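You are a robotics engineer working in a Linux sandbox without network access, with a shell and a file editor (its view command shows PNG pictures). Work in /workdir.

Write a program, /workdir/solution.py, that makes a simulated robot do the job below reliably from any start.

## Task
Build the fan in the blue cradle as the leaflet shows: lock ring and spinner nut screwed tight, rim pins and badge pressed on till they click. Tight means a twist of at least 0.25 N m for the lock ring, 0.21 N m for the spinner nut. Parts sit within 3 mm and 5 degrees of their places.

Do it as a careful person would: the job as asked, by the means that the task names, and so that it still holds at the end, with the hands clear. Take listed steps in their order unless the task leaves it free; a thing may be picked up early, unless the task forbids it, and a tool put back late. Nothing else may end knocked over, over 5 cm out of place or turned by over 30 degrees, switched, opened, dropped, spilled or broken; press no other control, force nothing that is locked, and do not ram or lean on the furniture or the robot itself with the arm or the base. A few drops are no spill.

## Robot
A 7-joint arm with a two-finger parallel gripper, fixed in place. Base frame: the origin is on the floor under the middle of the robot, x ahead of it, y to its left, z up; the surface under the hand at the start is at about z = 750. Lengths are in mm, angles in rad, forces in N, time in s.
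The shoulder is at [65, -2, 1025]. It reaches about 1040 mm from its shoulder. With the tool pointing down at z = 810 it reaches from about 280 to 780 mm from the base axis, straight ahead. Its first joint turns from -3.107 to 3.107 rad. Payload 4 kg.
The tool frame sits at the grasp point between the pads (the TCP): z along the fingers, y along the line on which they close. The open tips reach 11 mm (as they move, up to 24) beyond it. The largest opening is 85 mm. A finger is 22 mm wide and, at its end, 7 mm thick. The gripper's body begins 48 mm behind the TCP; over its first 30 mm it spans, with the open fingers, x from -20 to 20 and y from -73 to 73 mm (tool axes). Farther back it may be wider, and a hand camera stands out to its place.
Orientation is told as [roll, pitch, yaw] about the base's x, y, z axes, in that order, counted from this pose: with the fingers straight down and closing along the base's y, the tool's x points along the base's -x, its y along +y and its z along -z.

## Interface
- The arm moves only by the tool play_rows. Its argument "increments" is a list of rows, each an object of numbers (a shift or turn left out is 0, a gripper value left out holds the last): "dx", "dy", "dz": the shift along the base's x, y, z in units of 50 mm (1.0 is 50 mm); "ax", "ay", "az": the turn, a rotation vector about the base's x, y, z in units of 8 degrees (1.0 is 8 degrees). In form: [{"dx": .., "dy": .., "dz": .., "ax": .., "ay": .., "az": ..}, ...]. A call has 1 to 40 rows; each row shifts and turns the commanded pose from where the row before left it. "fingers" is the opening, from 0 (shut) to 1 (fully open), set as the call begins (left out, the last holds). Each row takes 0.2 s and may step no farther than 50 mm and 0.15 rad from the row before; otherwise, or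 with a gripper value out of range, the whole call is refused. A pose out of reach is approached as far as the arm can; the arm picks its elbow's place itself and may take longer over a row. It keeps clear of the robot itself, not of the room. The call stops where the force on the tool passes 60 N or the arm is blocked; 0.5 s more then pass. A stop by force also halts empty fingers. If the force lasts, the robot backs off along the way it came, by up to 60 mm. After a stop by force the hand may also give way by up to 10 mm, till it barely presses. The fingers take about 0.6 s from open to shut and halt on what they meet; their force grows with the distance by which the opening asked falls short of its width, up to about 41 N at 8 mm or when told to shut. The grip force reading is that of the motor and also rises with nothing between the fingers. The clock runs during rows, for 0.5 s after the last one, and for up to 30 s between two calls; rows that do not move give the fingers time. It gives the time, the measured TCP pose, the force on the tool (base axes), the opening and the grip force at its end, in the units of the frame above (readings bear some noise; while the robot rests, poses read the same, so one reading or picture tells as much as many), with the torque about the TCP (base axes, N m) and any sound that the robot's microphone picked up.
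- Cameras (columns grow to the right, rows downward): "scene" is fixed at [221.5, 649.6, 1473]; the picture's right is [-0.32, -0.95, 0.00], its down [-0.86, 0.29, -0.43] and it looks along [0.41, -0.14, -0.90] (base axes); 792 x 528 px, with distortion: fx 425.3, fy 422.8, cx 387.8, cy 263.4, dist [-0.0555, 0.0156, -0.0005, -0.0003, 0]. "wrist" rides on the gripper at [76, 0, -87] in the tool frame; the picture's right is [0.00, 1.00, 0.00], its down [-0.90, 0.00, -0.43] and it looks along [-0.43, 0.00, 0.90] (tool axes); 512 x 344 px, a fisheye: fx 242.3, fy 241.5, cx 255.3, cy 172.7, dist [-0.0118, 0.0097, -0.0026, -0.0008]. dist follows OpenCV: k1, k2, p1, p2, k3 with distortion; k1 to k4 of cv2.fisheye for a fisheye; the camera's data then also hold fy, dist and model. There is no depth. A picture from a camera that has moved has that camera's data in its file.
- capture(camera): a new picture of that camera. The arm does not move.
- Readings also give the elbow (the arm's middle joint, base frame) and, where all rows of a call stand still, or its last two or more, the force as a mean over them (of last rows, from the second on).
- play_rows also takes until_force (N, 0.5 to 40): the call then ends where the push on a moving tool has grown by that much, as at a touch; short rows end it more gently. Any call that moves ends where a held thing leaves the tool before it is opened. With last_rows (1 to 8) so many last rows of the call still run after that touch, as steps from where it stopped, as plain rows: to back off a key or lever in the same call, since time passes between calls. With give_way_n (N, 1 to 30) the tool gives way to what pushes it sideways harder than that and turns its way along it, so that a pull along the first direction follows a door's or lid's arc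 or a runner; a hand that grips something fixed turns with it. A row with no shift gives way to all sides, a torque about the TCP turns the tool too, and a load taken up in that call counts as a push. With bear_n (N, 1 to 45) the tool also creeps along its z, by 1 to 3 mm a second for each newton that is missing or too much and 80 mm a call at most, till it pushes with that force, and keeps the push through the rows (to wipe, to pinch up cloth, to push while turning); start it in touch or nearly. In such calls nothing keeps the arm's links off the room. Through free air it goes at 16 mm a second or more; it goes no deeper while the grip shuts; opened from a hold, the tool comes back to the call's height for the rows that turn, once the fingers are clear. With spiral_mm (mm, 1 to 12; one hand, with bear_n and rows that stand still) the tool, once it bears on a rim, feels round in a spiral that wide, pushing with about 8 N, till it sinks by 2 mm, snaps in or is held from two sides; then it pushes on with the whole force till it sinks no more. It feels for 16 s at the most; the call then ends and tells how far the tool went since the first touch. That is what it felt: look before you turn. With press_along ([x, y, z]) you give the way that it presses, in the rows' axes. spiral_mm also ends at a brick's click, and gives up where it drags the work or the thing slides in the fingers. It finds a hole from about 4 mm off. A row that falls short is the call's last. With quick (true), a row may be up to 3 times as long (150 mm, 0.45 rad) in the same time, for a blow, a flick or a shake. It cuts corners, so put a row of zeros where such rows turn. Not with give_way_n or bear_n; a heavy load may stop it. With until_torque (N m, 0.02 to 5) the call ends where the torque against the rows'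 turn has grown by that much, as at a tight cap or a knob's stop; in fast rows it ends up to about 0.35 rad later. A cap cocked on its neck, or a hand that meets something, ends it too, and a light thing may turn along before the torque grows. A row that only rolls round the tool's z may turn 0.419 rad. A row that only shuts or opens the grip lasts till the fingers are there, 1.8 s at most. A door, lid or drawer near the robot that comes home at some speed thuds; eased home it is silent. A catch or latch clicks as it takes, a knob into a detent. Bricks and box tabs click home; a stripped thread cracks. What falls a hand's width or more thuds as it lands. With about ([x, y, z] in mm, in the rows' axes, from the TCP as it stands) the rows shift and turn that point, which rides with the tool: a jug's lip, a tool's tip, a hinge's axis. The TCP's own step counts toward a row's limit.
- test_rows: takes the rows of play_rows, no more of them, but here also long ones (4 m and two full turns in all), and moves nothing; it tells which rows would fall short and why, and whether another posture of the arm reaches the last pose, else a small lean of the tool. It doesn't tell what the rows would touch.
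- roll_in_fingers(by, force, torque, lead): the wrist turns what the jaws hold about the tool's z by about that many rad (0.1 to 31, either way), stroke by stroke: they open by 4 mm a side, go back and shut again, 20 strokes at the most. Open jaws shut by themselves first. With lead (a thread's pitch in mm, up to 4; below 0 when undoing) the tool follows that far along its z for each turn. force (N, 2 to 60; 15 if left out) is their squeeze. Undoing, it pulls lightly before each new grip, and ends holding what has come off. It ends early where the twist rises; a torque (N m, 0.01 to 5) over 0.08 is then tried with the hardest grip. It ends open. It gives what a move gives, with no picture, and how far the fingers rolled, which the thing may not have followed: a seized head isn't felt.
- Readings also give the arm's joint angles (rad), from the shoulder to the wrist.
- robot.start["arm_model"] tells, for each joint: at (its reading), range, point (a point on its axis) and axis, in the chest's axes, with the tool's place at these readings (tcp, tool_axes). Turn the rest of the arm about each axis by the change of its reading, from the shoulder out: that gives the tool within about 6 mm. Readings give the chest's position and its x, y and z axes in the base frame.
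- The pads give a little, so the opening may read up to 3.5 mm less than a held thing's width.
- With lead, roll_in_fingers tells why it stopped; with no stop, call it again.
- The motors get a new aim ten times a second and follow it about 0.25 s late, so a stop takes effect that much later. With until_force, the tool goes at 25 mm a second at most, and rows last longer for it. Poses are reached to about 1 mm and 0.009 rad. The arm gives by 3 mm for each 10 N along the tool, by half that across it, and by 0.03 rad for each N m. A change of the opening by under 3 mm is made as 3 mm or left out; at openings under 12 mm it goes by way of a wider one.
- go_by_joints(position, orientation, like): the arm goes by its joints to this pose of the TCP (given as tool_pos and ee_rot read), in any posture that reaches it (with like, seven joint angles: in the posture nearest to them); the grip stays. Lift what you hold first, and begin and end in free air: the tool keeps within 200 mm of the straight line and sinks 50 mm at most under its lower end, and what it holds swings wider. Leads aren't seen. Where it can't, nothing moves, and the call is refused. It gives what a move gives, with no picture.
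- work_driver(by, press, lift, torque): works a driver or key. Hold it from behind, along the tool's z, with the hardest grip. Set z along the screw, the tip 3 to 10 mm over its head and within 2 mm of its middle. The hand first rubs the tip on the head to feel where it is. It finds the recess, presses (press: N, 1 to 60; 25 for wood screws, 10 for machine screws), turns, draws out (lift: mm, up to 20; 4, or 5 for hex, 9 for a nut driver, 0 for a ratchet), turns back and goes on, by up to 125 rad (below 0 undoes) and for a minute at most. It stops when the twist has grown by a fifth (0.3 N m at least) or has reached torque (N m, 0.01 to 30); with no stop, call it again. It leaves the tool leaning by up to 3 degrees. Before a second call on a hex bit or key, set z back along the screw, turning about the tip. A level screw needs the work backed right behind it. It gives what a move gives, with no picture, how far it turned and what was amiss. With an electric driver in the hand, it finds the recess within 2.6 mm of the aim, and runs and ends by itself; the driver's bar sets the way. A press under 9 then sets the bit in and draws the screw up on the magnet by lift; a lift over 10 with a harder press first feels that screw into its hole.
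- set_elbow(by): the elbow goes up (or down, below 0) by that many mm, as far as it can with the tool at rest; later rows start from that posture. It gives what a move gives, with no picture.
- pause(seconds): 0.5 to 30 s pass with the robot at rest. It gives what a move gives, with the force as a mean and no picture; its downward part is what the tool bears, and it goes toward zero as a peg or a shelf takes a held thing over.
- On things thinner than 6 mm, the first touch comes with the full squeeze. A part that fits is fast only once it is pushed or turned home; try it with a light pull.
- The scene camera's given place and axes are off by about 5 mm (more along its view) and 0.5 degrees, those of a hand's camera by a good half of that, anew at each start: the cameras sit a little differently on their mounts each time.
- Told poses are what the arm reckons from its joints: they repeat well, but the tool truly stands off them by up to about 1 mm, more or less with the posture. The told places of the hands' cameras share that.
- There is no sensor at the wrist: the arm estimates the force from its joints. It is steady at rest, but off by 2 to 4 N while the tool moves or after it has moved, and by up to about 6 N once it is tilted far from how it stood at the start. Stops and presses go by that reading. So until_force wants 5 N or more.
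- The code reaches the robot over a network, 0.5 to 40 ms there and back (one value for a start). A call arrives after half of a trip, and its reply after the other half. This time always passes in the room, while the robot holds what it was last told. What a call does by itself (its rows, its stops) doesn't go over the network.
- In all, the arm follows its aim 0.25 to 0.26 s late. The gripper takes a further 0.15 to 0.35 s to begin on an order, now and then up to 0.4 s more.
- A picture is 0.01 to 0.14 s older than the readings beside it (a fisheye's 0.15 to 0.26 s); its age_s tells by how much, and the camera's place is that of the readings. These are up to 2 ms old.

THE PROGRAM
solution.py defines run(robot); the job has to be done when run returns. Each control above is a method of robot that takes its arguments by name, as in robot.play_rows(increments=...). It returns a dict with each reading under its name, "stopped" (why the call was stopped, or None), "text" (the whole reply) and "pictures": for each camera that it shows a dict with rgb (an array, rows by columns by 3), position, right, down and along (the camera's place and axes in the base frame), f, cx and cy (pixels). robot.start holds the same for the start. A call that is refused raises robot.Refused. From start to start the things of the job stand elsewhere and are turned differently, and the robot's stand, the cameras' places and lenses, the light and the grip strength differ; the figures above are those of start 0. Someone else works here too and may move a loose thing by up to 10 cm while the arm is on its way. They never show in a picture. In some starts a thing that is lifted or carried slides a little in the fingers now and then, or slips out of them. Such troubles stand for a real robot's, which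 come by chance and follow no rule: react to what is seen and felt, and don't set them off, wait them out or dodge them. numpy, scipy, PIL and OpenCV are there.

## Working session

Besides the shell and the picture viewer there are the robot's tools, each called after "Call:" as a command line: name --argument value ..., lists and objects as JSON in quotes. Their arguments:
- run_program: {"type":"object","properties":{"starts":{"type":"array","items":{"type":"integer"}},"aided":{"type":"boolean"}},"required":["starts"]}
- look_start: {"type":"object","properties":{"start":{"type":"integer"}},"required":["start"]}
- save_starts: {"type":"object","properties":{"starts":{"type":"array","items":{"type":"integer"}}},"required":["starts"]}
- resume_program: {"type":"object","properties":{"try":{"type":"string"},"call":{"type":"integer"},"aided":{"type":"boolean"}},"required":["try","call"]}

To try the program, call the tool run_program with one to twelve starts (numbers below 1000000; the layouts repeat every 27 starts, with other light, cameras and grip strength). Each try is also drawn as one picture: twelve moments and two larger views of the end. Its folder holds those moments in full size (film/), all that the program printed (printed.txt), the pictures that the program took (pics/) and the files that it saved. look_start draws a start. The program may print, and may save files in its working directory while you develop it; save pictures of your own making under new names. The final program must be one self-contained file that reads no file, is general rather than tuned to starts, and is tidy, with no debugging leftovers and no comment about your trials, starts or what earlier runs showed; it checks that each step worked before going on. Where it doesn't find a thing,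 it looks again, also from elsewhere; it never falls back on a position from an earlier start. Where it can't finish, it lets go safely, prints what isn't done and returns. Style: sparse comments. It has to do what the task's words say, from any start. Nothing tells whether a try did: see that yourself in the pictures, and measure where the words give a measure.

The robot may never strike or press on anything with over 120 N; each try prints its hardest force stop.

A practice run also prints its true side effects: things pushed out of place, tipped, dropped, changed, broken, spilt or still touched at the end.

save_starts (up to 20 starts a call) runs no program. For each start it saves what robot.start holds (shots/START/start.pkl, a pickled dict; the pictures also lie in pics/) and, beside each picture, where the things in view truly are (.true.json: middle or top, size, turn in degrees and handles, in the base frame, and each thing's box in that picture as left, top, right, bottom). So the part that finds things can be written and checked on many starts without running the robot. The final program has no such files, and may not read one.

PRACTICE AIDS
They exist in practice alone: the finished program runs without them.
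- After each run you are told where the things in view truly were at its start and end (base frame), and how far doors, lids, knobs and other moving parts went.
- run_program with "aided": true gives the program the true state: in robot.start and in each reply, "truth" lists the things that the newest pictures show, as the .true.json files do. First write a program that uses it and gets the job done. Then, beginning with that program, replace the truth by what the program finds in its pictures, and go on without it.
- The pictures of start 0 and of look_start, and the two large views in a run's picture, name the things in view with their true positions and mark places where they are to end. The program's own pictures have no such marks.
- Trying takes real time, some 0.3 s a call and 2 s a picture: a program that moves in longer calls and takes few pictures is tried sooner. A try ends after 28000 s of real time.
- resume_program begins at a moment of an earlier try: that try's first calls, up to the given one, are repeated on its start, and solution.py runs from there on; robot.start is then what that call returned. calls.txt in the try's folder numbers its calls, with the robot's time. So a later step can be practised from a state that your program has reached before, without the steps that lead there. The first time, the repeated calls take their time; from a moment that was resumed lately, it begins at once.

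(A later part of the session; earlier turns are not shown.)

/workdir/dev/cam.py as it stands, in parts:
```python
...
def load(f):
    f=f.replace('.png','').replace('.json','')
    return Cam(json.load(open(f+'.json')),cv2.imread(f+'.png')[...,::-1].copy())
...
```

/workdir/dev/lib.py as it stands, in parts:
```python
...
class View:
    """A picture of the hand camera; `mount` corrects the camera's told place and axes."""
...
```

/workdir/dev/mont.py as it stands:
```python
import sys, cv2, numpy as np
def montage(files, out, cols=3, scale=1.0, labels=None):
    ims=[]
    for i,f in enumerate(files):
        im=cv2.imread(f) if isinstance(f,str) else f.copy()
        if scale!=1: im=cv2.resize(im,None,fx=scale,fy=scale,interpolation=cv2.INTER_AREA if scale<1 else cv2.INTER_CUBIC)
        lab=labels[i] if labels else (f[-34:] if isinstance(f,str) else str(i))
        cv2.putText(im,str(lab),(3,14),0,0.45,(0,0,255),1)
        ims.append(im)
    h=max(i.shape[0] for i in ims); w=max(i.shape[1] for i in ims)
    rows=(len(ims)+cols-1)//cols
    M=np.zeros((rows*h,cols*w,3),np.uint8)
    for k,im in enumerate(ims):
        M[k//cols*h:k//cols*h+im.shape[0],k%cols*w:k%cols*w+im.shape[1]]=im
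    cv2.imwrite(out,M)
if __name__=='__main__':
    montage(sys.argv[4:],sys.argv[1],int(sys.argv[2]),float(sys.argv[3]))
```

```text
truly, at the end (base frame, mm): fan motor middle [466.0, 510.0, 813.0], turned 70.0 degrees; dished rear guard middle [133.0, 540.0, 772.0], turned -46.0 degrees; shaft collar middle [649.0, 392.0, 755.0], turned 141.0 degrees; small impeller middle [397.0, 780.0, 761.0], turned -66.0 degrees; small front guard middle [556.0, 89.0, 782.0], turned 71.0 degrees; lock ring middle [661.0, 301.0, 757.0], turned 68.0 degrees; spinner nut middle [758.0, 160.0, 761.0], turned 65.0 degrees; centre badge middle [169.0, 787.0, 755.0], turned 56.0 degrees; rim pin middle [390.0, 564.0, 756.0], turned 18.0 degrees; rim pin middle [594.0, 446.0, 756.0], turned 39.0 degrees; rim pin middle [525.0, 342.0, 756.0], turned 135.0 degrees; rim pin middle [276.0, 371.0, 756.0], turned -157.0 degrees; rim pin middle [332.0, 418.0, 760.0], turned 138.0 degrees; rim pin middle [512.0, 449.0, 756.0], turned -161.0 degrees; leaflet middle [702.0, 581.0, 883.0], turned -44.0 degrees
True [ 295.4  406.3 1079.5] [ 0.3 -0.6 -0.5] [458.67   0.     0.77  -0.  ] [1.234, 0.047, 0.208, 1.827, -0.03, 0.771, 0.03] 1.0
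True [ 485.8  198.4 1079.2] [-0.3 -0.1 -0.8] [458.67   0.     0.77  -0.  ] [0.866, 0.044, 0.459, 1.834, -0.047, 0.77, 0.054] 1.0
True [ 522.5  -81.7 1079.6] [-0.5  0.  -0.4] [458.67   0.     0.77  -0.  ] [0.492, 0.04, 0.705, 1.845, -0.059, 0.764, 0.066] 1.0
True [146.1 653.  978.8] [ 0.2 -0.3 -0. ] [575.82  -0.     0.75  -0.  ] [1.494, 0.586, 0.091, 1.367, -0.07, 0.745, 0.044] 1.0
True [398.3 391.7 979.2] [ 0.1 -0.2  0.4] [450.34   0.     0.56   0.  ] [1.054, 0.288, 0.255, 1.862, -0.168, 0.559, 0.159] 1.0
True [657.2 139.5 979.6] [ 0.4 -0.3  0.8] [534.05   0.     0.67   0.  ] [0.496, 0.504, 0.414, 1.545, -0.339, 0.707, 0.271] 1.0
True [353.7 350.6 911.1] [0.1 0.  1.1] [497.1    0.     0.97  -2.44] [1.443, 0.604, 0.888, 1.7, -0.515, 1.089, -1.965] 1.0
True [353.9 350.3 911.1] [ 0.3 -0.3  1.1] [497.1    0.     0.97  -0.82] [1.18, 0.508, 0.459, 1.691, -0.258, 1.002, -0.581] 1.0
True [353.6 350.8 911.6] [0.  0.2 1.6] [497.1    0.     0.97   0.82] [0.915, 0.485, 0.063, 1.681, -0.035, 0.977, 0.852] 1.0
True [353.5 350.6 911.6] [-0.1  0.   1.6] [497.1    0.     0.97   2.44] [0.635, 0.517, -0.351, 1.67, 0.204, 0.99, 2.257] 1.0
True [294.4 252.1 880.4] [-0.6  0.2  1.6] [335.84   0.75   0.68   2.11] [0.154, 0.354, -0.335, 2.225, -0.593, 0.611, 1.948] 0.72
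True [383.7 377.8 880.3] [-0.7  0.3  1.5] [3.8873e+02 4.0000e-02 2.1000e-01 5.0000e-02] [1.049, 0.426, 0.257, 2.068, -0.52, 0.248, 0.52] 1.0

start 8: the program ran to its end; ended at 42 s after 26 calls; force stops 0; side effects: none; picture: runs/008_start8/film.png
truly, at the start (base frame, mm): fan motor middle [919.0, 120.0, 813.0], turned 160.0 degrees; dished rear guard middle [204.0, 446.0, 772.0], turned -142.0 degrees; shaft collar middle [858.0, 13.0, 755.0], turned -96.0 degrees; small impeller middle [464.0, 576.0, 761.0], turned 30.0 degrees; small front guard middle [661.0, -2.0, 782.0], turned -47.0 degrees; lock ring middle [499.0, 116.0, 757.0], turned 0.0 degrees; spinner nut middle [613.0, 300.0, 761.0], turned -124.0 degrees; centre badge middle [339.0, 727.0, 755.0], turned 106.0 degrees; rim pin middle [500.0, -55.0, 756.0], turned 15.0 degrees; rim pin middle [622.0, 188.0, 756.0], turned -148.0 degrees; rim pin middle [655.0, 252.0, 756.0], turned 56.0 degrees; rim pin middle [391.0, 305.0, 756.0], turned 78.0 degrees; rim pin middle [379.0, 349.0, 756.0], turned 80.0 degrees; rim pin middle [590.0, 222.0, 756.0], turned 15.0 degrees
truly, at the end (base frame, mm): fan motor middle [919.0, 120.0, 813.0], turned 160.0 degrees; dished rear guard middle [204.0, 446.0, 772.0], turned -142.0 degrees; shaft collar middle [858.0, 13.0, 755.0], turned -96.0 degrees; small impeller middle [464.0, 576.0, 761.0], turned 30.0 degrees; small front guard middle [661.0, -2.0, 782.0], turned -47.0 degrees; lock ring middle [499.0, 116.0, 757.0], turned 0.0 degrees; spinner nut middle [613.0, 300.0, 761.0], turned -124.0 degrees; centre badge middle [339.0, 727.0, 755.0], turned 106.0 degrees; rim pin middle [500.0, -55.0, 756.0], turned 15.0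 degrees; rim pin middle [622.0, 188.0, 756.0], turned -148.0 degrees; rim pin middle [655.0, 252.0, 756.0], turned 56.0 degrees; rim pin middle [391.0, 305.0, 756.0], turned 78.0 degrees; rim pin middle [379.0, 349.0, 756.0], turned 80.0 degrees; rim pin middle [590.0, 222.0, 756.0], turned 15.0 degrees; leaflet middle [756.0, 395.0, 883.0], turned -46.0 degrees
True [ 294.6  406.4 1080.6] [-0.5 -0.5  0.6] [458.52   0.     0.77  -0.  ] [0.014, 0.173, -1.175, 1.794, 0.288, 0.796, -0.251] 1.0
True [ 486.7  197.7 1080.6] [ 0.6 -0.8  0.6] [458.52   0.     0.77  -0.  ] [-0.447, 0.122, -0.962, 1.799, 0.175, 0.775, -0.143] 1.0
True [ 523.6  -82.2 1080.5] [ 0.6 -0.5  0.5] [458.52   0.     0.77  -0.  ] [-0.759, 0.086, -0.628, 1.798, 0.094, 0.78, -0.075] 1.0
True [222.5 506.7 979. ] [-0.8  0.2  0.2] [462.79   0.     0.57  -0.  ] [0.614, 0.48, -0.93, 1.787, 0.723, 0.709, -0.623] 1.0
True [475.2 251.4 980. ] [0.4 0.  1.2] [422.69   0.     0.53  -0.  ] [-0.115, 0.328, -0.834, 1.923, 0.51, 0.595, -0.457] 1.0
True [738.8  -1.2 979.2] [-0.2 -0.2  0.4] [594.01   0.     0.79   0.  ] [-0.298, 0.709, -0.572, 1.255, 0.531, 0.862, -0.347] 1.0
True [436.6 203.4 911.4] [0.  0.8 1.4] [469.82   0.     0.93  -2.44] [0.38, 0.436, -0.155, 1.773, 0.08, 0.935, -2.52] 1.0
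True [436.5 203.2 910.7] [-0.1  0.6  0.7] [469.82   0.     0.93  -0.82] [0.091, 0.503, -0.581, 1.763, 0.326, 0.974, -1.127] 1.0
True [436.5 203.  911.4] [-0.1  0.4  1.4] [469.82   0.     0.93   0.82] [-0.157, 0.653, -1.021, 1.759, 0.627, 1.087, 0.234] 1.0
True [436.8 202.9 911. ] [0.2 0.3 1. ] [469.82   0.     0.93   2.44] [-0.269, 0.897, -1.398, 1.752, 0.916, 1.321, 1.6] 1.0
True [366.4 102.4 880.3] [0.  0.4 1.5] [331.93   0.7    0.73   2.21] [-0.998, 0.824, -1.4, 2.22, 0.635, 0.681, 0.794] 0.64
True [459.8 239.3 879.7] [-0.1  0.7  0.9] [ 3.5889e+02 -1.6000e-01  1.7000e-01 -2.2000e-01] [0.358, 0.387, -0.25, 2.154, 0.654, 0.204, -0.689] 1.0

start 11: the program ran to its end; ended at 43 s after 26 calls; force stops 0; side effects: none; picture: runs/008_start11/film.png
truly, at the start (base frame, mm): fan motor middle [581.0, 419.0, 813.0], turned -174.0 degrees; dished rear guard middle [129.0, 568.0, 772.0], turned -54.0 degrees; shaft collar middle [407.0, 277.0, 755.0], turned -42.0 degrees; small impeller middle [386.0, 696.0, 761.0], turned 54.0 degrees; small front guard middle [636.0, 112.0, 782.0], turned -134.0 degrees; lock ring middle [848.0, 89.0, 757.0], turned 6.0 degrees; spinner nut middle [605.0, 339.0, 761.0], turned 108.0 degrees; centre badge middle [178.0, 767.0, 755.0], turned 23.0 degrees; rim pin middle [320.0, 402.0, 759.0], turned 167.0 degrees; rim pin middle [504.0, 529.0, 756.0], turned -174.0 degrees; rim pin middle [221.0, 410.0, 756.0], turned 16.0 degrees; rim pin middle [454.0, 229.0, 756.0], turned 43.0 degrees; rim pin middle [494.0, 445.0, 756.0], turned -58.0 degrees; rim pin middle [334.0, 168.0, 756.0], turned -155.0 degrees
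truly, at the end (base frame, mm): fan motor middle [581.0, 419.0, 813.0], turned -174.0 degrees; dished rear guard middle [129.0, 568.0, 772.0], turned -54.0 degrees; shaft collar middle [407.0, 277.0, 755.0], turned -42.0 degrees; small impeller middle [386.0, 696.0, 761.0], turned 54.0 degrees; small front guard middle [636.0, 112.0, 782.0], turned -134.0 degrees; lock ring middle [848.0, 89.0, 757.0], turned 6.0 degrees; spinner nut middle [605.0, 339.0, 761.0], turned 108.0 degrees; centre badge middle [178.0, 767.0, 755.0], turned 23.0 degrees; rim pin middle [320.0, 402.0, 759.0], turned 167.0 degrees; rim pin middle [504.0, 529.0, 756.0], turned -174.0 degrees; rim pin middle [221.0, 410.0, 756.0], turned 16.0 degrees; rim pin middle [494.0, 445.0, 756.0], turned -58.0 degrees; leaflet middle [720.0, 540.0, 883.0], turned -54.0 degrees
True [ 295.   406.4 1079.5] [-0.  -0.6 -0.5] [458.59   0.     0.77  -0.  ] [1.346, 0.042, 0.321, 1.836, -0.037, 0.763, 0.042] 1.0
True [ 486.   198.  1079.2] [ 0.  -0.6 -0.8] [458.59   0.     0.77  -0.  ] [0.969, 0.042, 0.567, 1.84, -0.052, 0.768, 0.059] 1.0
True [ 523.2  -81.8 1079.3] [ 0.3 -0.2 -0.7] [458.59   0.     0.77  -0.  ] [0.578, 0.047, 0.806, 1.841, -0.084, 0.771, 0.093] 1.0
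True [155.9 655.4 979.1] [-0.7  0.1  0.3] [578.85  -0.     0.76  -0.  ] [1.543, 0.6, 0.206, 1.344, -0.182, 0.775, 0.126] 1.0
True [406.7 391.  978.9] [ 0.2 -0.5  0.1] [454.74   0.     0.56   0.  ] [1.154, 0.305, 0.405, 1.85, -0.267, 0.576, 0.241] 1.0
True [662.9 136.5 978.7] [ 0.1 -0.3 -0.1] [538.75  -0.     0.68  -0.  ] [0.562, 0.532, 0.541, 1.531, -0.456, 0.737, 0.356] 1.0
True [361.7 350.3 910.4] [ 0.1 -0.3  0.4] [501.81   0.     0.98  -2.44] [1.492, 0.67, 1.033, 1.686, -0.625, 1.155, -1.869] 1.0
True [362.  350.8 910.7] [0.4 0.2 0.7] [501.81   0.     0.98  -0.82] [1.267, 0.548, 0.618, 1.672, -0.351, 1.038, -0.497] 1.0
True [361.8 350.7 910.6] [0.2 0.1 0.6] [501.81   0.     0.98   0.82] [0.981, 0.497, 0.178, 1.665, -0.096, 0.986, 0.908] 1.0
True [362.2 350.4 910.7] [ 0.6 -0.2  0.7] [501.81   0.     0.98   2.44] [0.705, 0.513, -0.222, 1.653, 0.126, 0.99, 2.33] 1.0
True [302.1 253.2 880.5] [0.1 0.8 1.7] [340.21   0.74   0.68   2.1 ] [0.269, 0.347, -0.183, 2.213, -0.661, 0.648, 2.009] 0.8
True [392.8 377.4 879.9] [0.2 0.2 1.1] [3.9357e+02 3.0000e-02 2.2000e-01 5.0000e-02] [1.079, 0.438, 0.314, 2.056, -0.604, 0.26, 0.588] 1.0

start 14: the program ran to its end; ended at 44 s after 27 calls; force stops 0; side effects: none; picture: runs/008_start14/film.png
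truly, at the start (base frame, mm): fan motor middle [617.0, -374.0, 813.0], turned -163.0 degrees; dished rear guard middle [363.0, 330.0, 772.0], turned -150.0 degrees; shaft collar middle [416.0, -146.0, 755.0], turned 25.0 degrees; small impeller middle [713.0, 228.0, 761.0], turned -70.0 degrees; small front guard middle [372.0, -339.0, 782.0], turned 164.0 degrees; lock ring middle [589.0, 14.0, 757.0], turned 85.0 degrees; spinner nut middle [688.0, -468.0, 761.0], turned 126.0 degrees; centre badge middle [577.0, 452.0, 755.0], turned -130.0 degrees; rim pin middle [559.0, 148.0, 756.0], turned 138.0 degrees; rim pin middle [420.0, 139.0, 756.0], turned -175.0 degrees; rim pin middle [491.0, -154.0, 756.0], turned 102.0 degrees; rim pin middle [408.0, 63.0, 756.0], turned -106.0 degrees; rim pin middle [656.0, 16.0, 756.0], turned 179.0 degrees; rim pin middle [593.0, 97.0, 756.0], turned 14.0 degrees; leaflet middle [790.0, -163.0, 883.0], turned -92.0 degrees
truly, at the end (base frame, mm): fan motor middle [617.0, -374.0, 813.0], turned -163.0 degrees; dished rear guard middle [363.0, 330.0, 772.0], turned -150.0 degrees; shaft collar middle [416.0, -146.0, 755.0], turned 25.0 degrees; small impeller middle [713.0, 228.0, 761.0], turned -70.0 degrees; small front guard middle [372.0, -339.0, 782.0], turned 164.0 degrees; lock ring middle [589.0, 14.0, 757.0], turned 85.0 degrees; spinner nut middle [688.0, -468.0, 761.0], turned 126.0 degrees; centre badge middle [577.0, 452.0, 755.0], turned -130.0 degrees; rim pin middle [559.0, 148.0, 756.0], turned 138.0 degrees; rim pin middle [420.0, 139.0, 756.0], turned -175.0 degrees; rim pin middle [491.0, -154.0, 756.0], turned 102.0 degrees; rim pin middle [408.0, 63.0, 756.0], turned -106.0 degrees; rim pin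 middle [656.0, 16.0, 756.0], turned 179.0 degrees; rim pin middle [593.0, 97.0, 756.0], turned 14.0 degrees; leaflet middle [790.0, -163.0, 883.0], turned -92.0 degrees
True [ 295.   407.3 1080.6] [-0.   0.5  0.6] [458.6    0.     0.77  -0.  ] [0.709, 0.065, -0.354, 1.808, 0.035, 0.773, -0.024] 1.0
True [ 486.3  198.  1080.6] [ 0.3 -0.4  0.6] [458.6    0.     0.77  -0.  ] [0.367, 0.054, -0.065, 1.815, -0.005, 0.775, 0.012] 1.0
True [ 522.3  -81.7 1081.3] [-0.6  0.1  1.3] [458.6    0.     0.77  -0.  ] [0.033, 0.045, 0.223, 1.824, -0.026, 0.775, 0.026] 1.0
True [468.8 338.6 979.8] [-0.6  0.8  1. ] [461.62  -0.     0.57  -0.  ] [0.611, 0.321, -0.103, 1.805, 0.07, 0.578, -0.058] 1.0
True [457.8 -20.5 979.9] [0.1 0.1 1.1] [353.68  -0.     0.49  -0.  ] [0.115, 0.026, 0.173, 2.176, -0.01, 0.501, 0.012] 1.0
True [ 461.9 -380.7  979.7] [ 0.2 -0.   0.9] [481.11   0.     0.59  -0.  ] [-0.445, 0.379, 0.435, 1.745, -0.312, 0.63, 0.276] 1.0
True [397.  -21.5 910.9] [-0.  -0.4  0.9] [389.82   0.     0.83  -2.44] [0.642, 0.323, 0.897, 2.082, -0.326, 0.876, -2.063] 1.0
True [397.1 -21.6 911.2] [ 0.1 -0.5  1.2] [389.82   0.     0.83  -0.82] [0.333, 0.265, 0.494, 2.068, -0.168, 0.848, -0.625] 1.0
True [397.  -21.7 911.2] [-0.  -0.6  1.2] [389.82   0.     0.83   0.82] [0.052, 0.25, 0.145, 2.061, -0.047, 0.833, 0.876] 1.0
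True [397.5 -21.  911.4] [0.5 0.1 1.4] [389.82   0.     0.83   2.44] [-0.188, 0.258, -0.148, 2.051, 0.051, 0.833, 2.393] 1.0
True [282.  -46.  880.6] [0.3 0.1 1.8] [253.71   0.7    0.7    2.39] [-0.728, 0.166, 0.101, 2.499, -0.712, 0.719, 2.414] -0.93
True [438.  -19.9 880.6] [0.3 0.2 1.8] [ 2.7954e+02 -1.2000e-01  5.0000e-02 -1.3000e-01] [0.14, 0.222, 0.23, 2.419, -0.75, 0.086, 0.75] -0.41

start 17: the program ran to its end; ended at 44 s after 26 calls; force stops 0; side effects: none; picture: runs/008_start17/film.png
truly, at the start (base frame, mm): fan motor middle [668.0, 304.0, 813.0], turned -144.0 degrees; dished rear guard middle [32.0, 646.0, 772.0], turned -46.0 degrees; shaft collar middle [473.0, 472.0, 755.0], turned -97.0 degrees; small impeller middle [305.0, 708.0, 761.0], turned 152.0 degrees; small front guard middle [391.0, 234.0, 782.0], turned 147.0 degrees; lock ring middle [562.0, 65.0, 757.0], turned -8.0 degrees; spinner nut middle [435.0, 536.0, 761.0], turned 176.0 degrees; centre badge middle [126.0, 818.0, 755.0], turned -34.0 degrees; rim pin middle [350.0, 481.0, 756.0], turned 45.0 degrees; rim pin middle [237.0, 594.0, 756.0], turned -63.0 degrees; rim pin middle [236.0, 361.0, 756.0], turned 119.0 degrees; rim pin middle [106.0, 337.0, 756.0], turned 41.0 degrees; rim pin middle [211.0, 560.0, 756.0], turned -35.0 degrees; rim pin middle [177.0, 515.0, 756.0], turned -68.0 degrees
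truly, at the end (base frame, mm): fan motor middle [668.0, 304.0, 813.0], turned -144.0 degrees; dished rear guard middle [32.0, 646.0, 772.0], turned -46.0 degrees; shaft collar middle [473.0, 472.0, 755.0], turned -97.0 degrees; small impeller middle [305.0, 708.0, 761.0], turned 152.0 degrees; small front guard middle [391.0, 234.0, 782.0], turned 147.0 degrees; lock ring middle [562.0, 65.0, 757.0], turned -8.0 degrees; spinner nut middle [435.0, 536.0, 761.0], turned 176.0 degrees; centre badge middle [126.0, 818.0, 755.0], turned -34.0 degrees; rim pin middle [350.0, 481.0, 756.0], turned 45.0 degrees; rim pin middle [237.0, 594.0, 756.0], turned -63.0 degrees; rim pin middle [236.0, 361.0, 756.0], turned 119.0 degrees; rim pin middle [106.0, 337.0, 756.0], turned 41.0 degrees; rim pin middle [211.0, 560.0, 756.0], turned -35.0 degrees; rim pin middle [177.0, 515.0, 756.0], turned -68.0 degrees; leaflet middle [622.0, 560.0, 883.0], turned -46.0 degrees
True [ 294.8  406.9 1080.5] [-0.1 -0.   0.5] [458.59   0.     0.77  -0.  ] [1.318, 0.042, 0.284, 1.831, -0.017, 0.768, 0.019] 1.0
True [ 485.4  198.2 1080. ] [-0.5 -0.3  0. ] [458.59   0.     0.77  -0.  ] [0.934, 0.04, 0.538, 1.84, -0.066, 0.768, 0.073] 1.0
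True [ 522.7  -82.1 1080.4] [-0.1 -0.4  0.4] [458.59   0.     0.77  -0.  ] [0.705, 0.049, 0.939, 1.84, -0.087, 0.78, 0.093] 1.0
True [  9.  714.  978.3] [-0.2 -0.1 -0.5] [628.31  -0.     0.87  -0.  ] [1.766, 0.73, 0.262, 1.114, -0.241, 0.88, 0.141] 1.0
True [262.5 448.1 978. ] [-0.2  0.  -0.8] [428.52  -0.     0.54  -0.  ] [1.347, 0.236, 0.248, 1.936, -0.133, 0.536, 0.129] 1.0
True [516.2 195.7 978.2] [ 0.7  0.1 -0.6] [431.83  -0.     0.54  -0.  ] [0.843, 0.262, 0.553, 1.93, -0.323, 0.564, 0.307] 1.0
True [211.5 411.7 909.7] [ 0.9  0.1 -0.3] [479.73   0.     0.95  -2.44] [1.813, 0.569, 0.904, 1.768, -0.51, 1.056, -1.951] 1.0
True [211.3 412.  910.1] [0.7 0.4 0.1] [479.73   0.     0.95  -0.82] [1.534, 0.473, 0.457, 1.754, -0.246, 0.974, -0.583] 1.0
True [210.9 411.5 910.1] [ 0.3 -0.1  0.1] [479.73   0.     0.95   0.82] [1.258, 0.449, 0.059, 1.749, -0.031, 0.942, 0.852] 1.0
True [210.8 411.7 909.6] [ 0.2  0.1 -0.4] [479.73   0.     0.95   2.44] [0.963, 0.482, -0.361, 1.738, 0.199, 0.953, 2.26] 1.0
True [162.2 318.6 879.1] [0.8 0.3 0.3] [315.56   0.8    0.63   2.09] [0.55, 0.326, -0.375, 2.286, -0.635, 0.55, 1.906] 0.31
True [251.1 433.3 879.4] [0.4 0.2 0.6] [3.6624e+02 2.1000e-01 1.8000e-01 2.9000e-01] [1.274, 0.386, 0.188, 2.14, -0.579, 0.215, 0.642] 1.0

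start 21: the program ran to its end; ended at 43 s after 26 calls; force stops 0; side effects: none; picture: runs/008_start21/film.png
truly, at the start (base frame, mm): fan motor middle [298.0, 346.0, 813.0], turned 19.0 degrees; dished rear guard middle [118.0, 551.0, 772.0], turned -43.0 degrees; shaft collar middle [904.0, 226.0, 755.0], turned 165.0 degrees; small impeller middle [387.0, 646.0, 761.0], turned -51.0 degrees; small front guard middle [617.0, 38.0, 782.0], turned 89.0 degrees; lock ring middle [519.0, 516.0, 757.0], turned 34.0 degrees; spinner nut middle [457.0, 244.0, 761.0], turned 122.0 degrees; centre badge middle [402.0, 825.0, 755.0], turned -35.0 degrees; rim pin middle [562.0, 411.0, 756.0], turned 81.0 degrees; rim pin middle [469.0, 357.0, 760.0], turned -46.0 degrees; rim pin middle [417.0, 215.0, 756.0], turned -61.0 degrees; rim pin middle [172.0, 354.0, 756.0], turned 83.0 degrees; rim pin middle [259.0, 428.0, 756.0], turned -21.0 degrees; rim pin middle [453.0, 182.0, 756.0], turned -54.0 degrees
truly, at the end (base frame, mm): fan motor middle [298.0, 346.0, 813.0], turned 19.0 degrees; dished rear guard middle [118.0, 551.0, 772.0], turned -43.0 degrees; shaft collar middle [904.0, 226.0, 755.0], turned 165.0 degrees; small impeller middle [387.0, 646.0, 761.0], turned -51.0 degrees; small front guard middle [617.0, 38.0, 782.0], turned 89.0 degrees; lock ring middle [519.0, 516.0, 757.0], turned 34.0 degrees; spinner nut middle [457.0, 244.0, 761.0], turned 122.0 degrees; centre badge middle [402.0, 825.0, 755.0], turned -35.0 degrees; rim pin middle [562.0, 411.0, 756.0], turned 81.0 degrees; rim pin middle [469.0, 357.0, 760.0], turned -46.0 degrees; rim pin middle [172.0, 354.0, 756.0], turned 83.0 degrees; rim pin middle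 [259.0, 428.0, 756.0], turned -21.0 degrees; rim pin middle [453.0, 182.0, 756.0], turned -54.0 degrees; leaflet middle [738.0, 521.0, 883.0], turned -42.0 degrees
True [ 295.3  406.9 1080.1] [ 0.3 -0.2  0.1] [458.52   0.     0.77  -0.  ] [0.435, 0.086, -0.654, 1.801, 0.093, 0.775, -0.082] 1.0
True [ 486.5  198.4 1080.6] [ 0.5 -0.3  0.6] [458.52   0.     0.77  -0.  ] [0.099, 0.065, -0.351, 1.808, 0.037, 0.773, -0.021] 1.0
True [ 522.7  -81.1 1080.5] [-0.2  0.4  0.5] [458.52   0.     0.77  -0.  ] [-0.218, 0.051, -0.04, 1.82, -0.003, 0.771, 0.007] 1.0
True [148.9 647.4 979.7] [-0.6 -0.1  0.9] [570.76   0.     0.74   0.  ] [1.148, 0.632, -0.499, 1.368, 0.452, 0.789, -0.318] 1.0
True [405.3 390.  979.8] [0.1 0.1 1. ] [452.79  -0.     0.56  -0.  ] [0.52, 0.328, -0.421, 1.831, 0.279, 0.576, -0.246] 1.0
True [668.1 141.  979.5] [ 0.5 -0.1  0.7] [543.72  -0.     0.69  -0.  ] [0.094, 0.524, -0.206, 1.491, 0.178, 0.696, -0.134] 1.0
True [362.  347.6 911. ] [0.2 0.2 1. ] [499.6    0.     0.98  -2.44] [0.988, 0.496, 0.199, 1.67, -0.11, 0.99, -2.337] 1.0
True [361.6 347.7 911.4] [-0.2  0.3  1.4] [499.6    0.     0.98  -0.82] [0.723, 0.506, -0.199, 1.658, 0.12, 0.991, -0.929] 1.0
True [361.8 347.6 911.1] [0.  0.2 1.1] [499.6    0.     0.98   0.82] [0.442, 0.581, -0.639, 1.655, 0.396, 1.035, 0.468] 1.0
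True [362.  347.2 911.4] [ 0.2 -0.2  1.4] [499.6    0.     0.98   2.44] [0.236, 0.735, -1.045, 1.648, 0.682, 1.162, 1.843] 1.0
True [303.1 247.7 880.8] [-0.5  0.1  2. ] [339.12   0.74   0.69   2.11] [-0.377, 0.59, -1.075, 2.201, 0.162, 0.517, 1.183] 0.78
True [391.7 375.6 880.7] [0.3 0.3 1.9] [3.9142e+02 2.0000e-02 2.1000e-01 3.0000e-02] [0.798, 0.429, -0.059, 2.051, 0.098, 0.216, -0.079] 1.0

start 23: the program ran to its end; ended at 43 s after 26 calls; force stops 0; side effects: none; picture: runs/008_start23/film.png
truly, at the start (base frame, mm): fan motor middle [553.0, 288.0, 813.0], turned 114.0 degrees; dished rear guard middle [144.0, 602.0, 772.0], turned -47.0 degrees; shaft collar middle [389.0, 341.0, 755.0], turned -44.0 degrees; small impeller middle [390.0, 771.0, 761.0], turned -32.0 degrees; small front guard middle [672.0, 134.0, 782.0], turned 37.0 degrees; lock ring middle [600.0, 493.0, 757.0], turned -11.0 degrees; spinner nut middle [633.0, 399.0, 761.0], turned 161.0 degrees; centre badge middle [357.0, 572.0, 755.0], turned 126.0 degrees; rim pin middle [475.0, 377.0, 756.0], turned -45.0 degrees; rim pin middle [274.0, 435.0, 756.0], turned 14.0 degrees; rim pin middle [436.0, 532.0, 760.0], turned 49.0 degrees; rim pin middle [431.0, 301.0, 756.0], turned 55.0 degrees; rim pin middle [459.0, 578.0, 756.0], turned 74.0 degrees; rim pin middle [412.0, 256.0, 756.0], turned 141.0 degrees
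truly, at the end (base frame, mm): fan motor middle [553.0, 288.0, 813.0], turned 114.0 degrees; dished rear guard middle [144.0, 602.0, 772.0], turned -47.0 degrees; shaft collar middle [389.0, 341.0, 755.0], turned -44.0 degrees; small impeller middle [390.0, 771.0, 761.0], turned -32.0 degrees; small front guard middle [672.0, 134.0, 782.0], turned 37.0 degrees; lock ring middle [600.0, 493.0, 757.0], turned -11.0 degrees; spinner nut middle [633.0, 399.0, 761.0], turned 161.0 degrees; centre badge middle [357.0, 572.0, 755.0], turned 126.0 degrees; rim pin middle [475.0, 377.0, 756.0], turned -45.0 degrees; rim pin middle [274.0, 435.0, 756.0], turned 14.0 degrees; rim pin middle [436.0, 532.0, 760.0], turned 49.0 degrees; rim pin middle [431.0, 301.0, 756.0], turned 55.0 degrees; rim pin middle [459.0, 578.0, 756.0], turned 74.0 degrees; leaflet middle [732.0, 597.0, 883.0], turned -43.0 degrees
True [ 295.4  407.1 1079.9] [ 0.4  0.2 -0.1] [458.52   0.     0.77  -0.  ] [1.307, 0.047, 0.279, 1.827, -0.03, 0.771, 0.028] 1.0
True [ 486.3  198.5 1079.3] [ 0.3 -0.  -0.7] [458.52   0.     0.77  -0.  ] [0.93, 0.044, 0.529, 1.838, -0.054, 0.768, 0.065] 1.0
True [ 522.7  -82.1 1079.6] [-0.2 -0.4 -0.4] [458.52   0.     0.77  -0.  ] [0.55, 0.045, 0.768, 1.84, -0.065, 0.775, 0.072] 1.0
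True [159.9 713.6 979.4] [0.3 0.3 0.6] [632.3    0.     0.88  -0.  ] [1.534, 0.738, 0.218, 1.087, -0.199, 0.888, 0.119] 1.0
True [413.4 450.8 980. ] [ 0.1 -0.2  1.2] [498.36  -0.     0.62  -0.  ] [1.131, 0.407, 0.326, 1.686, -0.258, 0.634, 0.22] 1.0
True [671.  197.5 979.6] [-0.5  0.2  0.8] [560.81  -0.     0.72  -0.  ] [0.6, 0.578, 0.487, 1.435, -0.426, 0.773, 0.323] 1.0
True [367.6 411.3 911. ] [0.  0.7 1. ] [548.8    0.     1.07  -2.44] [1.461, 0.747, 0.956, 1.499, -0.634, 1.225, -1.929] 1.0
True [368.  411.1 911.6] [0.4 0.5 1.6] [548.8    0.     1.07  -0.82] [1.26, 0.641, 0.559, 1.484, -0.354, 1.121, -0.527] 1.0
True [367.4 411.5 910.8] [-0.2  0.9  0.8] [548.8    0.     1.07   0.82] [1.0, 0.6, 0.12, 1.477, -0.077, 1.07, 0.888] 1.0
True [368.5 411.2 911.3] [0.9 0.6 1.3] [548.8    0.     1.07   2.44] [0.757, 0.623, -0.279, 1.464, 0.183, 1.079, 2.302] 1.0
True [310.5 312.6 880.4] [-0.1  0.1  1.6] [381.93   0.72   0.7    1.98] [0.354, 0.429, -0.265, 2.077, -0.572, 0.641, 1.852] 1.0
True [399.8 437.4 880.1] [0.1 1.  1.3] [4.4112e+02 4.0000e-02 3.0000e-01 6.0000e-02] [1.127, 0.525, 0.316, 1.887, -0.518, 0.347, 0.496] 1.0

start 25: the program ran to its end; ended at 42 s after 26 calls; force stops 0; side effects: none; picture: runs/008_start25/film.png
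truly, at the start (base frame, mm): fan motor middle [582.0, 206.0, 813.0], turned 91.0 degrees; dished rear guard middle [289.0, 465.0, 772.0], turned -53.0 degrees; shaft collar middle [635.0, 155.0, 755.0], turned -36.0 degrees; small impeller middle [561.0, 673.0, 761.0], turned 47.0 degrees; small front guard middle [766.0, -19.0, 782.0], turned 86.0 degrees; lock ring middle [959.0, 150.0, 757.0], turned -180.0 degrees; spinner nut middle [686.0, 327.0, 761.0], turned 130.0 degrees; centre badge middle [469.0, 535.0, 755.0], turned -96.0 degrees; rim pin middle [533.0, 460.0, 756.0], turned 84.0 degrees; rim pin middle [441.0, 284.0, 756.0], turned -130.0 degrees; rim pin middle [686.0, 261.0, 756.0], turned -90.0 degrees; rim pin middle [574.0, 417.0, 756.0], turned -105.0 degrees; rim pin middle [565.0, 104.0, 756.0], turned 24.0 degrees; rim pin middle [432.0, 332.0, 756.0], turned -143.0 degrees
truly, at the end (base frame, mm): fan motor middle [582.0, 206.0, 813.0], turned 91.0 degrees; dished rear guard middle [289.0, 465.0, 772.0], turned -53.0 degrees; shaft collar middle [635.0, 155.0, 755.0], turned -36.0 degrees; small impeller middle [561.0, 673.0, 761.0], turned 47.0 degrees; small front guard middle [766.0, -19.0, 782.0], turned 86.0 degrees; lock ring middle [959.0, 150.0, 757.0], turned -180.0 degrees; spinner nut middle [686.0, 327.0, 761.0], turned 130.0 degrees; centre badge middle [469.0, 535.0, 755.0], turned -96.0 degrees; rim pin middle [533.0, 460.0, 756.0], turned 84.0 degrees; rim pin middle [441.0, 284.0, 756.0], turned -130.0 degrees; rim pin middle [686.0, 261.0, 756.0], turned -90.0 degrees; rim pin middle [574.0, 417.0, 756.0], turned -105.0 degrees; rim pin middle [565.0, 104.0, 756.0], turned 24.0 degrees; rim pin middle [432.0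, 332.0, 756.0], turned -143.0 degrees; leaflet middle [801.0, 419.0, 883.0], turned -50.0 degrees
True [ 294.5  407.4 1080.1] [-0.4  0.4  0.1] [458.52   0.     0.77  -0.  ] [0.126, 0.138, -1.025, 1.794, 0.215, 0.787, -0.182] 1.0
True [ 485.8  198.4 1079.6] [-0.1 -0.2 -0.4] [458.52   0.     0.77  -0.  ] [-0.243, 0.093, -0.728, 1.803, 0.106, 0.773, -0.094] 1.0
True [ 522.4  -82.  1079.5] [-0.4 -0.4 -0.5] [458.52   0.     0.77  -0.  ] [-0.555, 0.065, -0.394, 1.815, 0.037, 0.764, -0.03] 1.0
True [280.7 583.6 977.5] [-0.1  0.6 -1.3] [543.5   -0.     0.69  -0.  ] [0.771, 0.632, -0.744, 1.478, 0.668, 0.803, -0.494] 1.0
True [536.  325.5 977.7] [ 1.2 -0.4 -1.1] [501.01   0.     0.62   0.  ] [0.173, 0.494, -0.632, 1.649, 0.518, 0.684, -0.426] 1.0
True [798.7  71.2 977.7] [ 0.5 -0.7 -1.1] [652.26   0.     0.93  -0.  ] [-0.11, 0.85, -0.504, 0.96, 0.48, 0.976, -0.244] 1.0
True [495.5 278.6 909.5] [-0.1  0.  -0.5] [552.58   0.     1.07  -2.44] [0.539, 0.614, -0.045, 1.456, 0.031, 1.077, -2.471] 1.0
True [496.2 278.4 909.5] [ 0.6 -0.2 -0.5] [552.58   0.     1.07  -0.82] [0.29, 0.667, -0.476, 1.445, 0.325, 1.11, -1.077] 1.0
True [495.8 278.4 909.1] [ 0.2 -0.2 -0.9] [552.58   0.     1.07   0.82] [0.084, 0.791, -0.895, 1.44, 0.632, 1.213, 0.335] 1.0
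True [496.2 278.6 909.1] [ 0.6  0.  -0.9] [552.58   0.     1.07   2.44] [-0.021, 0.96, -1.243, 1.435, 0.909, 1.386, 1.766] 1.0
True [427.5 178.6 878.8] [-0.2  0.6 -0. ] [399.56   0.67   0.76   2.01] [-0.648, 0.826, -1.225, 2.004, 0.564, 0.688, 0.82] 1.0
True [520.2 313.5 878.7] [ 0.1  0.9 -0.1] [ 4.4422e+02 -5.0000e-02  3.0000e-01 -8.0000e-02] [0.389, 0.552, -0.305, 1.859, 0.538, 0.353, -0.518] 1.0

start 26: the program ran to its end; ended at 44 s after 26 calls; force stops 0; side effects: none; picture: runs/008_start26/film.png
truly, at the start (base frame, mm): fan motor middle [544.0, -32.0, 813.0], turned -69.0 degrees; dished rear guard middle [340.0, 630.0, 772.0], turned -90.0 degrees; shaft collar middle [608.0, 9.0, 755.0], turned -17.0 degrees; small impeller middle [555.0, 532.0, 761.0], turned -87.0 degrees; small front guard middle [338.0, -26.0, 782.0], turned 91.0 degrees; lock ring middle [299.0, 198.0, 757.0], turned -92.0 degrees; spinner nut middle [515.0, 146.0, 761.0], turned -98.0 degrees; centre badge middle [547.0, 683.0, 755.0], turned -133.0 degrees; rim pin middle [417.0, 270.0, 760.0], turned -91.0 degrees; rim pin middle [519.0, 404.0, 756.0], turned -130.0 degrees; rim pin middle [284.0, 417.0, 756.0], turned 110.0 degrees; rim pin middle [404.0, 464.0, 756.0], turned -57.0 degrees; rim pin middle [235.0, 478.0, 756.0], turned 67.0 degrees; rim pin middle [404.0, 196.0, 756.0], turned -151.0 degrees; leaflet middle [762.0, 251.0, 883.0], turned -88.0 degrees
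truly, at the end (base frame, mm): fan motor middle [544.0, -32.0, 813.0], turned -69.0 degrees; dished rear guard middle [340.0, 630.0, 772.0], turned -90.0 degrees; shaft collar middle [608.0, 9.0, 755.0], turned -17.0 degrees; small impeller middle [555.0, 532.0, 761.0], turned -87.0 degrees; small front guard middle [338.0, -26.0, 782.0], turned 91.0 degrees; lock ring middle [299.0, 198.0, 757.0], turned -92.0 degrees; spinner nut middle [515.0, 146.0, 761.0], turned -98.0 degrees; centre badge middle [547.0, 683.0, 755.0], turned -133.0 degrees; rim pin middle [417.0, 270.0, 760.0], turned -91.0 degrees; rim pin middle [519.0, 404.0, 756.0], turned -130.0 degrees; rim pin middle [284.0, 417.0, 756.0], turned 110.0 degrees; rim pin middle [404.0, 464.0, 756.0], turned -57.0 degrees; rim pin middle [235.0, 478.0, 756.0], turned 67.0 degrees; rim pin middle [404.0, 196.0, 756.0], turned -151.0 degrees; leaflet middle [762.0, 251.0, 883.0], turned -88.0 degrees
True [ 294.4  406.8 1079.6] [-0.6 -0.  -0.4] [458.6    0.     0.77  -0.  ] [2.878, -0.105, 1.768, 1.854, 0.178, 0.771, -0.133] 1.0
True [ 486.2  198.7 1080.2] [0.2 0.3 0.2] [458.6    0.     0.77  -0.  ] [2.417, -0.066, 1.974, 1.848, 0.08, 0.768, -0.035] 1.0
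True [ 523.   -81.4 1079.8] [ 0.1  0.4 -0.2] [458.6    0.     0.77  -0.  ] [2.026, -0.049, 2.218, 1.843, 0.042, 0.77, 0.005] 1.0
False [ 607.5  360.9 1018.8] [ 178.4 -320.5   40. ] [683.58   0.     1.04  -0.  ] [3.063, -0.958, 1.655, 1.347, 1.253, 1.274, -0.719] 1.0
time: 14.1
tool_pos: [607.5, 360.9, 1018.8]
ee_rot: [-0.002, 0.462, -2.564]
force: [-1.0, -1.0, 0.9]
wrist_torque: [0.06, -0.23, -0.02]
width: 85.3
grip_force: 0.1
joint angles: [3.063, -0.958, 1.655, 1.347, 1.253, 1.274, -0.719]
elbow: [400.9, -15.3, 1271.9]
out of reach, approached as far as the arm can: row 15 (row 15: joint 1 at its end (1 is at the shoulder); short by 40.0 mm and 0.052 rad)
joints allow a turn about the tool's z of: [2.269, -3.665]
chest position: [0.0, -0.2, 1024.7]
chest axes: [[1.0, 0.0, 0.0], [0.0, 1.0, 0.0], [0.0, 0.0, 1.0]]
True [419.6 308.7 979.2] [-0.6  0.1  0.4] [413.97  -0.     0.52  -0.  ] [2.813, -0.801, 1.449, 2.012, 1.222, 1.107, -1.075] 1.0
True [412.6 -47.  978.9] [-0.3 -0.1  0.1] [323.19   0.     0.49   0.  ] [1.752, -0.82, 1.072, 2.306, 1.15, 1.211, -1.274] 0.46
True [352.4 329.6 911. ] [0.4 0.6 1. ] [481.23   0.     0.95  -2.44] [1.361, 0.534, 0.768, 1.752, -0.421, 1.03, -2.033] 1.0
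True [352.7 329.7 911.4] [0.7 0.7 1.4] [481.23   0.     0.95  -0.82] [1.084, 0.464, 0.349, 1.742, -0.19, 0.972, -0.637] 1.0
True [352.6 329.9 911.3] [0.6 0.9 1.3] [481.23   0.     0.95   0.82] [0.801, 0.456, -0.059, 1.735, 0.031, 0.949, 0.796] 1.0
True [352.5 329.3 910.8] [0.5 0.3 0.8] [481.23   0.     0.95   2.44] [0.518, 0.504, -0.473, 1.724, 0.271, 0.977, 2.197] 1.0
True [264.5 299.  880.7] [ 0.6 -0.3  1.9] [329.29   0.83   0.59   1.98] [0.213, 0.367, -0.499, 2.238, -0.538, 0.483, 1.684] 0.59
True [403.7 306.6 880.1] [0.5 1.  1.3] [3.5437e+02 4.1000e-01 1.8000e-01 5.5000e-01] [0.738, 0.363, 0.079, 2.169, -0.546, 0.204, 0.693] 1.0
```

```bash
cd /workdir; cat > dev/off.py <<'E'
import sys,pickle,glob,json; sys.path.insert(0,'/workdir/dev')
from lib import *
from mont import montage
np.set_printoptions(precision=2,suppress=True,linewidth=200)
def views(s,run='008',mount=np.zeros(6)):
    out,truth,C,a=pickle.load(open(f'/workdir/runs/{run}_start{s}/views.pkl','rb'))
    return [(t,View(p,mount,P,R,w)) for t,p,P,R,w,_ in out],truth,C,a
def bgr(v): return np.ascontiguousarray(np.clip(v.rgb if hasattr(v,'rgb') else v,0,255).astype(np.uint8)[...,::-1])
S8=[0, 1, 3, 6, 8, 11, 14, 17, 21, 23, 25, 26]
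E
python3 - <<'E'
import sys; sys.path.insert(0,'/workdir/dev')
from off import *
vs,*_=views(21)
ims=[bgr(v) for t,v in vs[:12]]
for s in (0,8,11,25): ims.append(bgr(views(s)[0][4][1]))
montage(ims,'view/m1.png',4,1)
print(np.abs(cv2.GaussianBlur(vs[-1][1].rgb-vs[-2][1].rgb,(0,0),1)).max(), (vs[-1][1].rgb-vs[-2][1].rgb).std(), vs[-1][1].eye-vs[-2][1].eye)
E
```

```text
36.953278 4.682131 [0.  0.1 0. ]
```

View /workdir/view/m1.png

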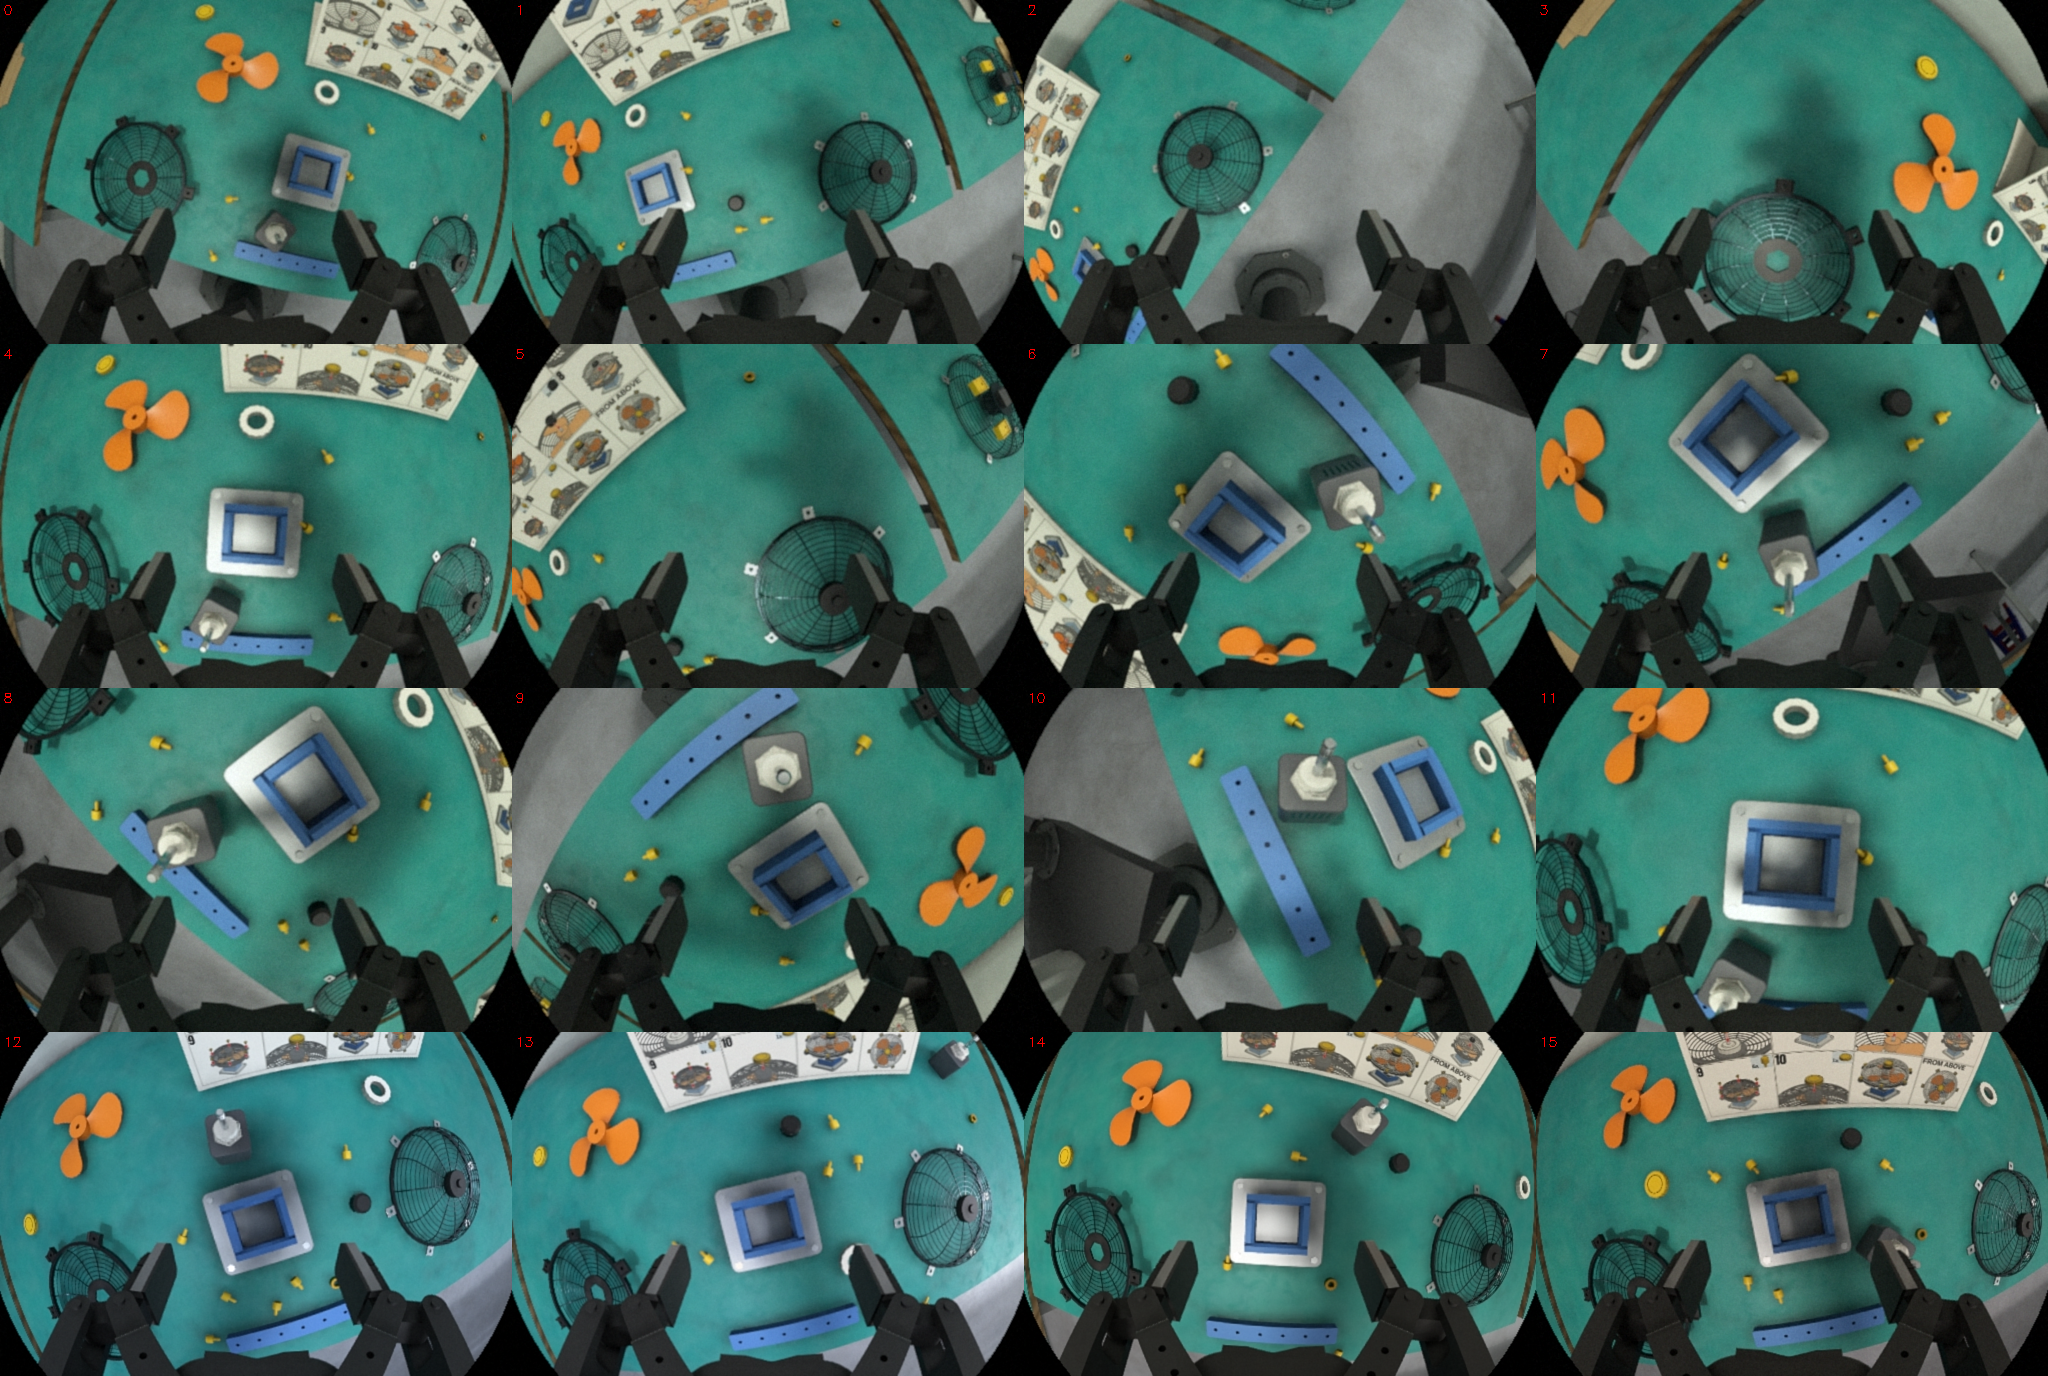

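```bash
cd /workdir; python3 - <<'E'
import sys; sys.path.insert(0,'/workdir/dev')
from off import *
for s in S8:
    vs,*_=views(s)
    a,b=vs[-2][1].rgb[:200,100:400,0],vs[-1][1].rgb[:200,100:400,0]
    W=np.eye(2,3,dtype=np.float32)
    cv2.findTransformECC(a,b,W,cv2.MOTION_TRANSLATION)
    v=vs[4][1]; tb=np.median(v.rgb[60:200,100:400].reshape(-1,3),0)
    print(s,W[:,2],(b.mean()/a.mean()).round(3),'table',tb,'noise',np.median(np.abs(a-b)).round(1), v.focal,v.centre,v.dist)
ims=[]
for s in (0,21,3,25):
    v=views(s)[0][10][1]
    ims.append(cv2.resize(bgr(v)[60:220,200:320],None,fx=4,fy=4,interpolation=cv2.INTER_NEAREST))
montage(ims,'view/m1.png',4,1)
E
```

```text
0 [-0.31 -0.03] 1.036 table [ 52. 133. 136.] noise 2.0 [242.3 241.5] [255.3 172.7] [-0.01  0.01 -0.   -0.  ]
1 [-0.81  0.29] 0.93 table [ 57. 145. 143.] noise 4.0 [242.3 241.5] [255.3 172.7] [-0.01  0.01 -0.   -0.  ]
3 [-0.06 -0.19] 1.141 table [ 51. 121. 113.] noise 7.0 [242.3 241.5] [255.3 172.7] [-0.01  0.01 -0.   -0.  ]
6 [-0.32  0.06] 1.072 table [ 62. 155. 149.] noise 4.0 [242.3 241.5] [255.3 172.7] [-0.01  0.01 -0.   -0.  ]
8 [-0.58  0.02] 1.018 table [ 57. 137. 139.] noise 2.0 [242.3 241.5] [255.3 172.7] [-0.01  0.01 -0.   -0.  ]
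11 [-0.   0.1] 0.947 table [ 55. 127. 115.] noise 3.0 [242.3 241.5] [255.3 172.7] [-0.01  0.01 -0.   -0.  ]
14 [-0.02  0.33] 1.122 table [ 52. 133. 130.] noise 6.0 [242.3 241.5] [255.3 172.7] [-0.01  0.01 -0.   -0.  ]
17 [ 0.26 -0.18] 0.966 table [ 55. 126. 113.] noise 3.0 [242.3 241.5] [255.3 172.7] [-0.01  0.01 -0.   -0.  ]
21 [-0.17 -0.04] 1.064 table [ 56. 135. 118.] noise 4.0 [242.3 241.5] [255.3 172.7] [-0.01  0.01 -0.   -0.  ]
23 [0.31 0.03] 0.975 table [ 62. 147. 136.] noise 2.0 [242.3 241.5] [255.3 172.7] [-0.01  0.01 -0.   -0.  ]
25 [ 0.4  -0.64] 0.974 table [ 52. 117. 104.] noise 3.0 [242.3 241.5] [255.3 172.7] [-0.01  0.01 -0.   -0.  ]
26 [ 0.   -0.29] 0.955 table [ 66. 158. 157.] noise 4.0 [242.3 241.5] [255.3 172.7] [-0.01  0.01 -0.   -0.  ]
```

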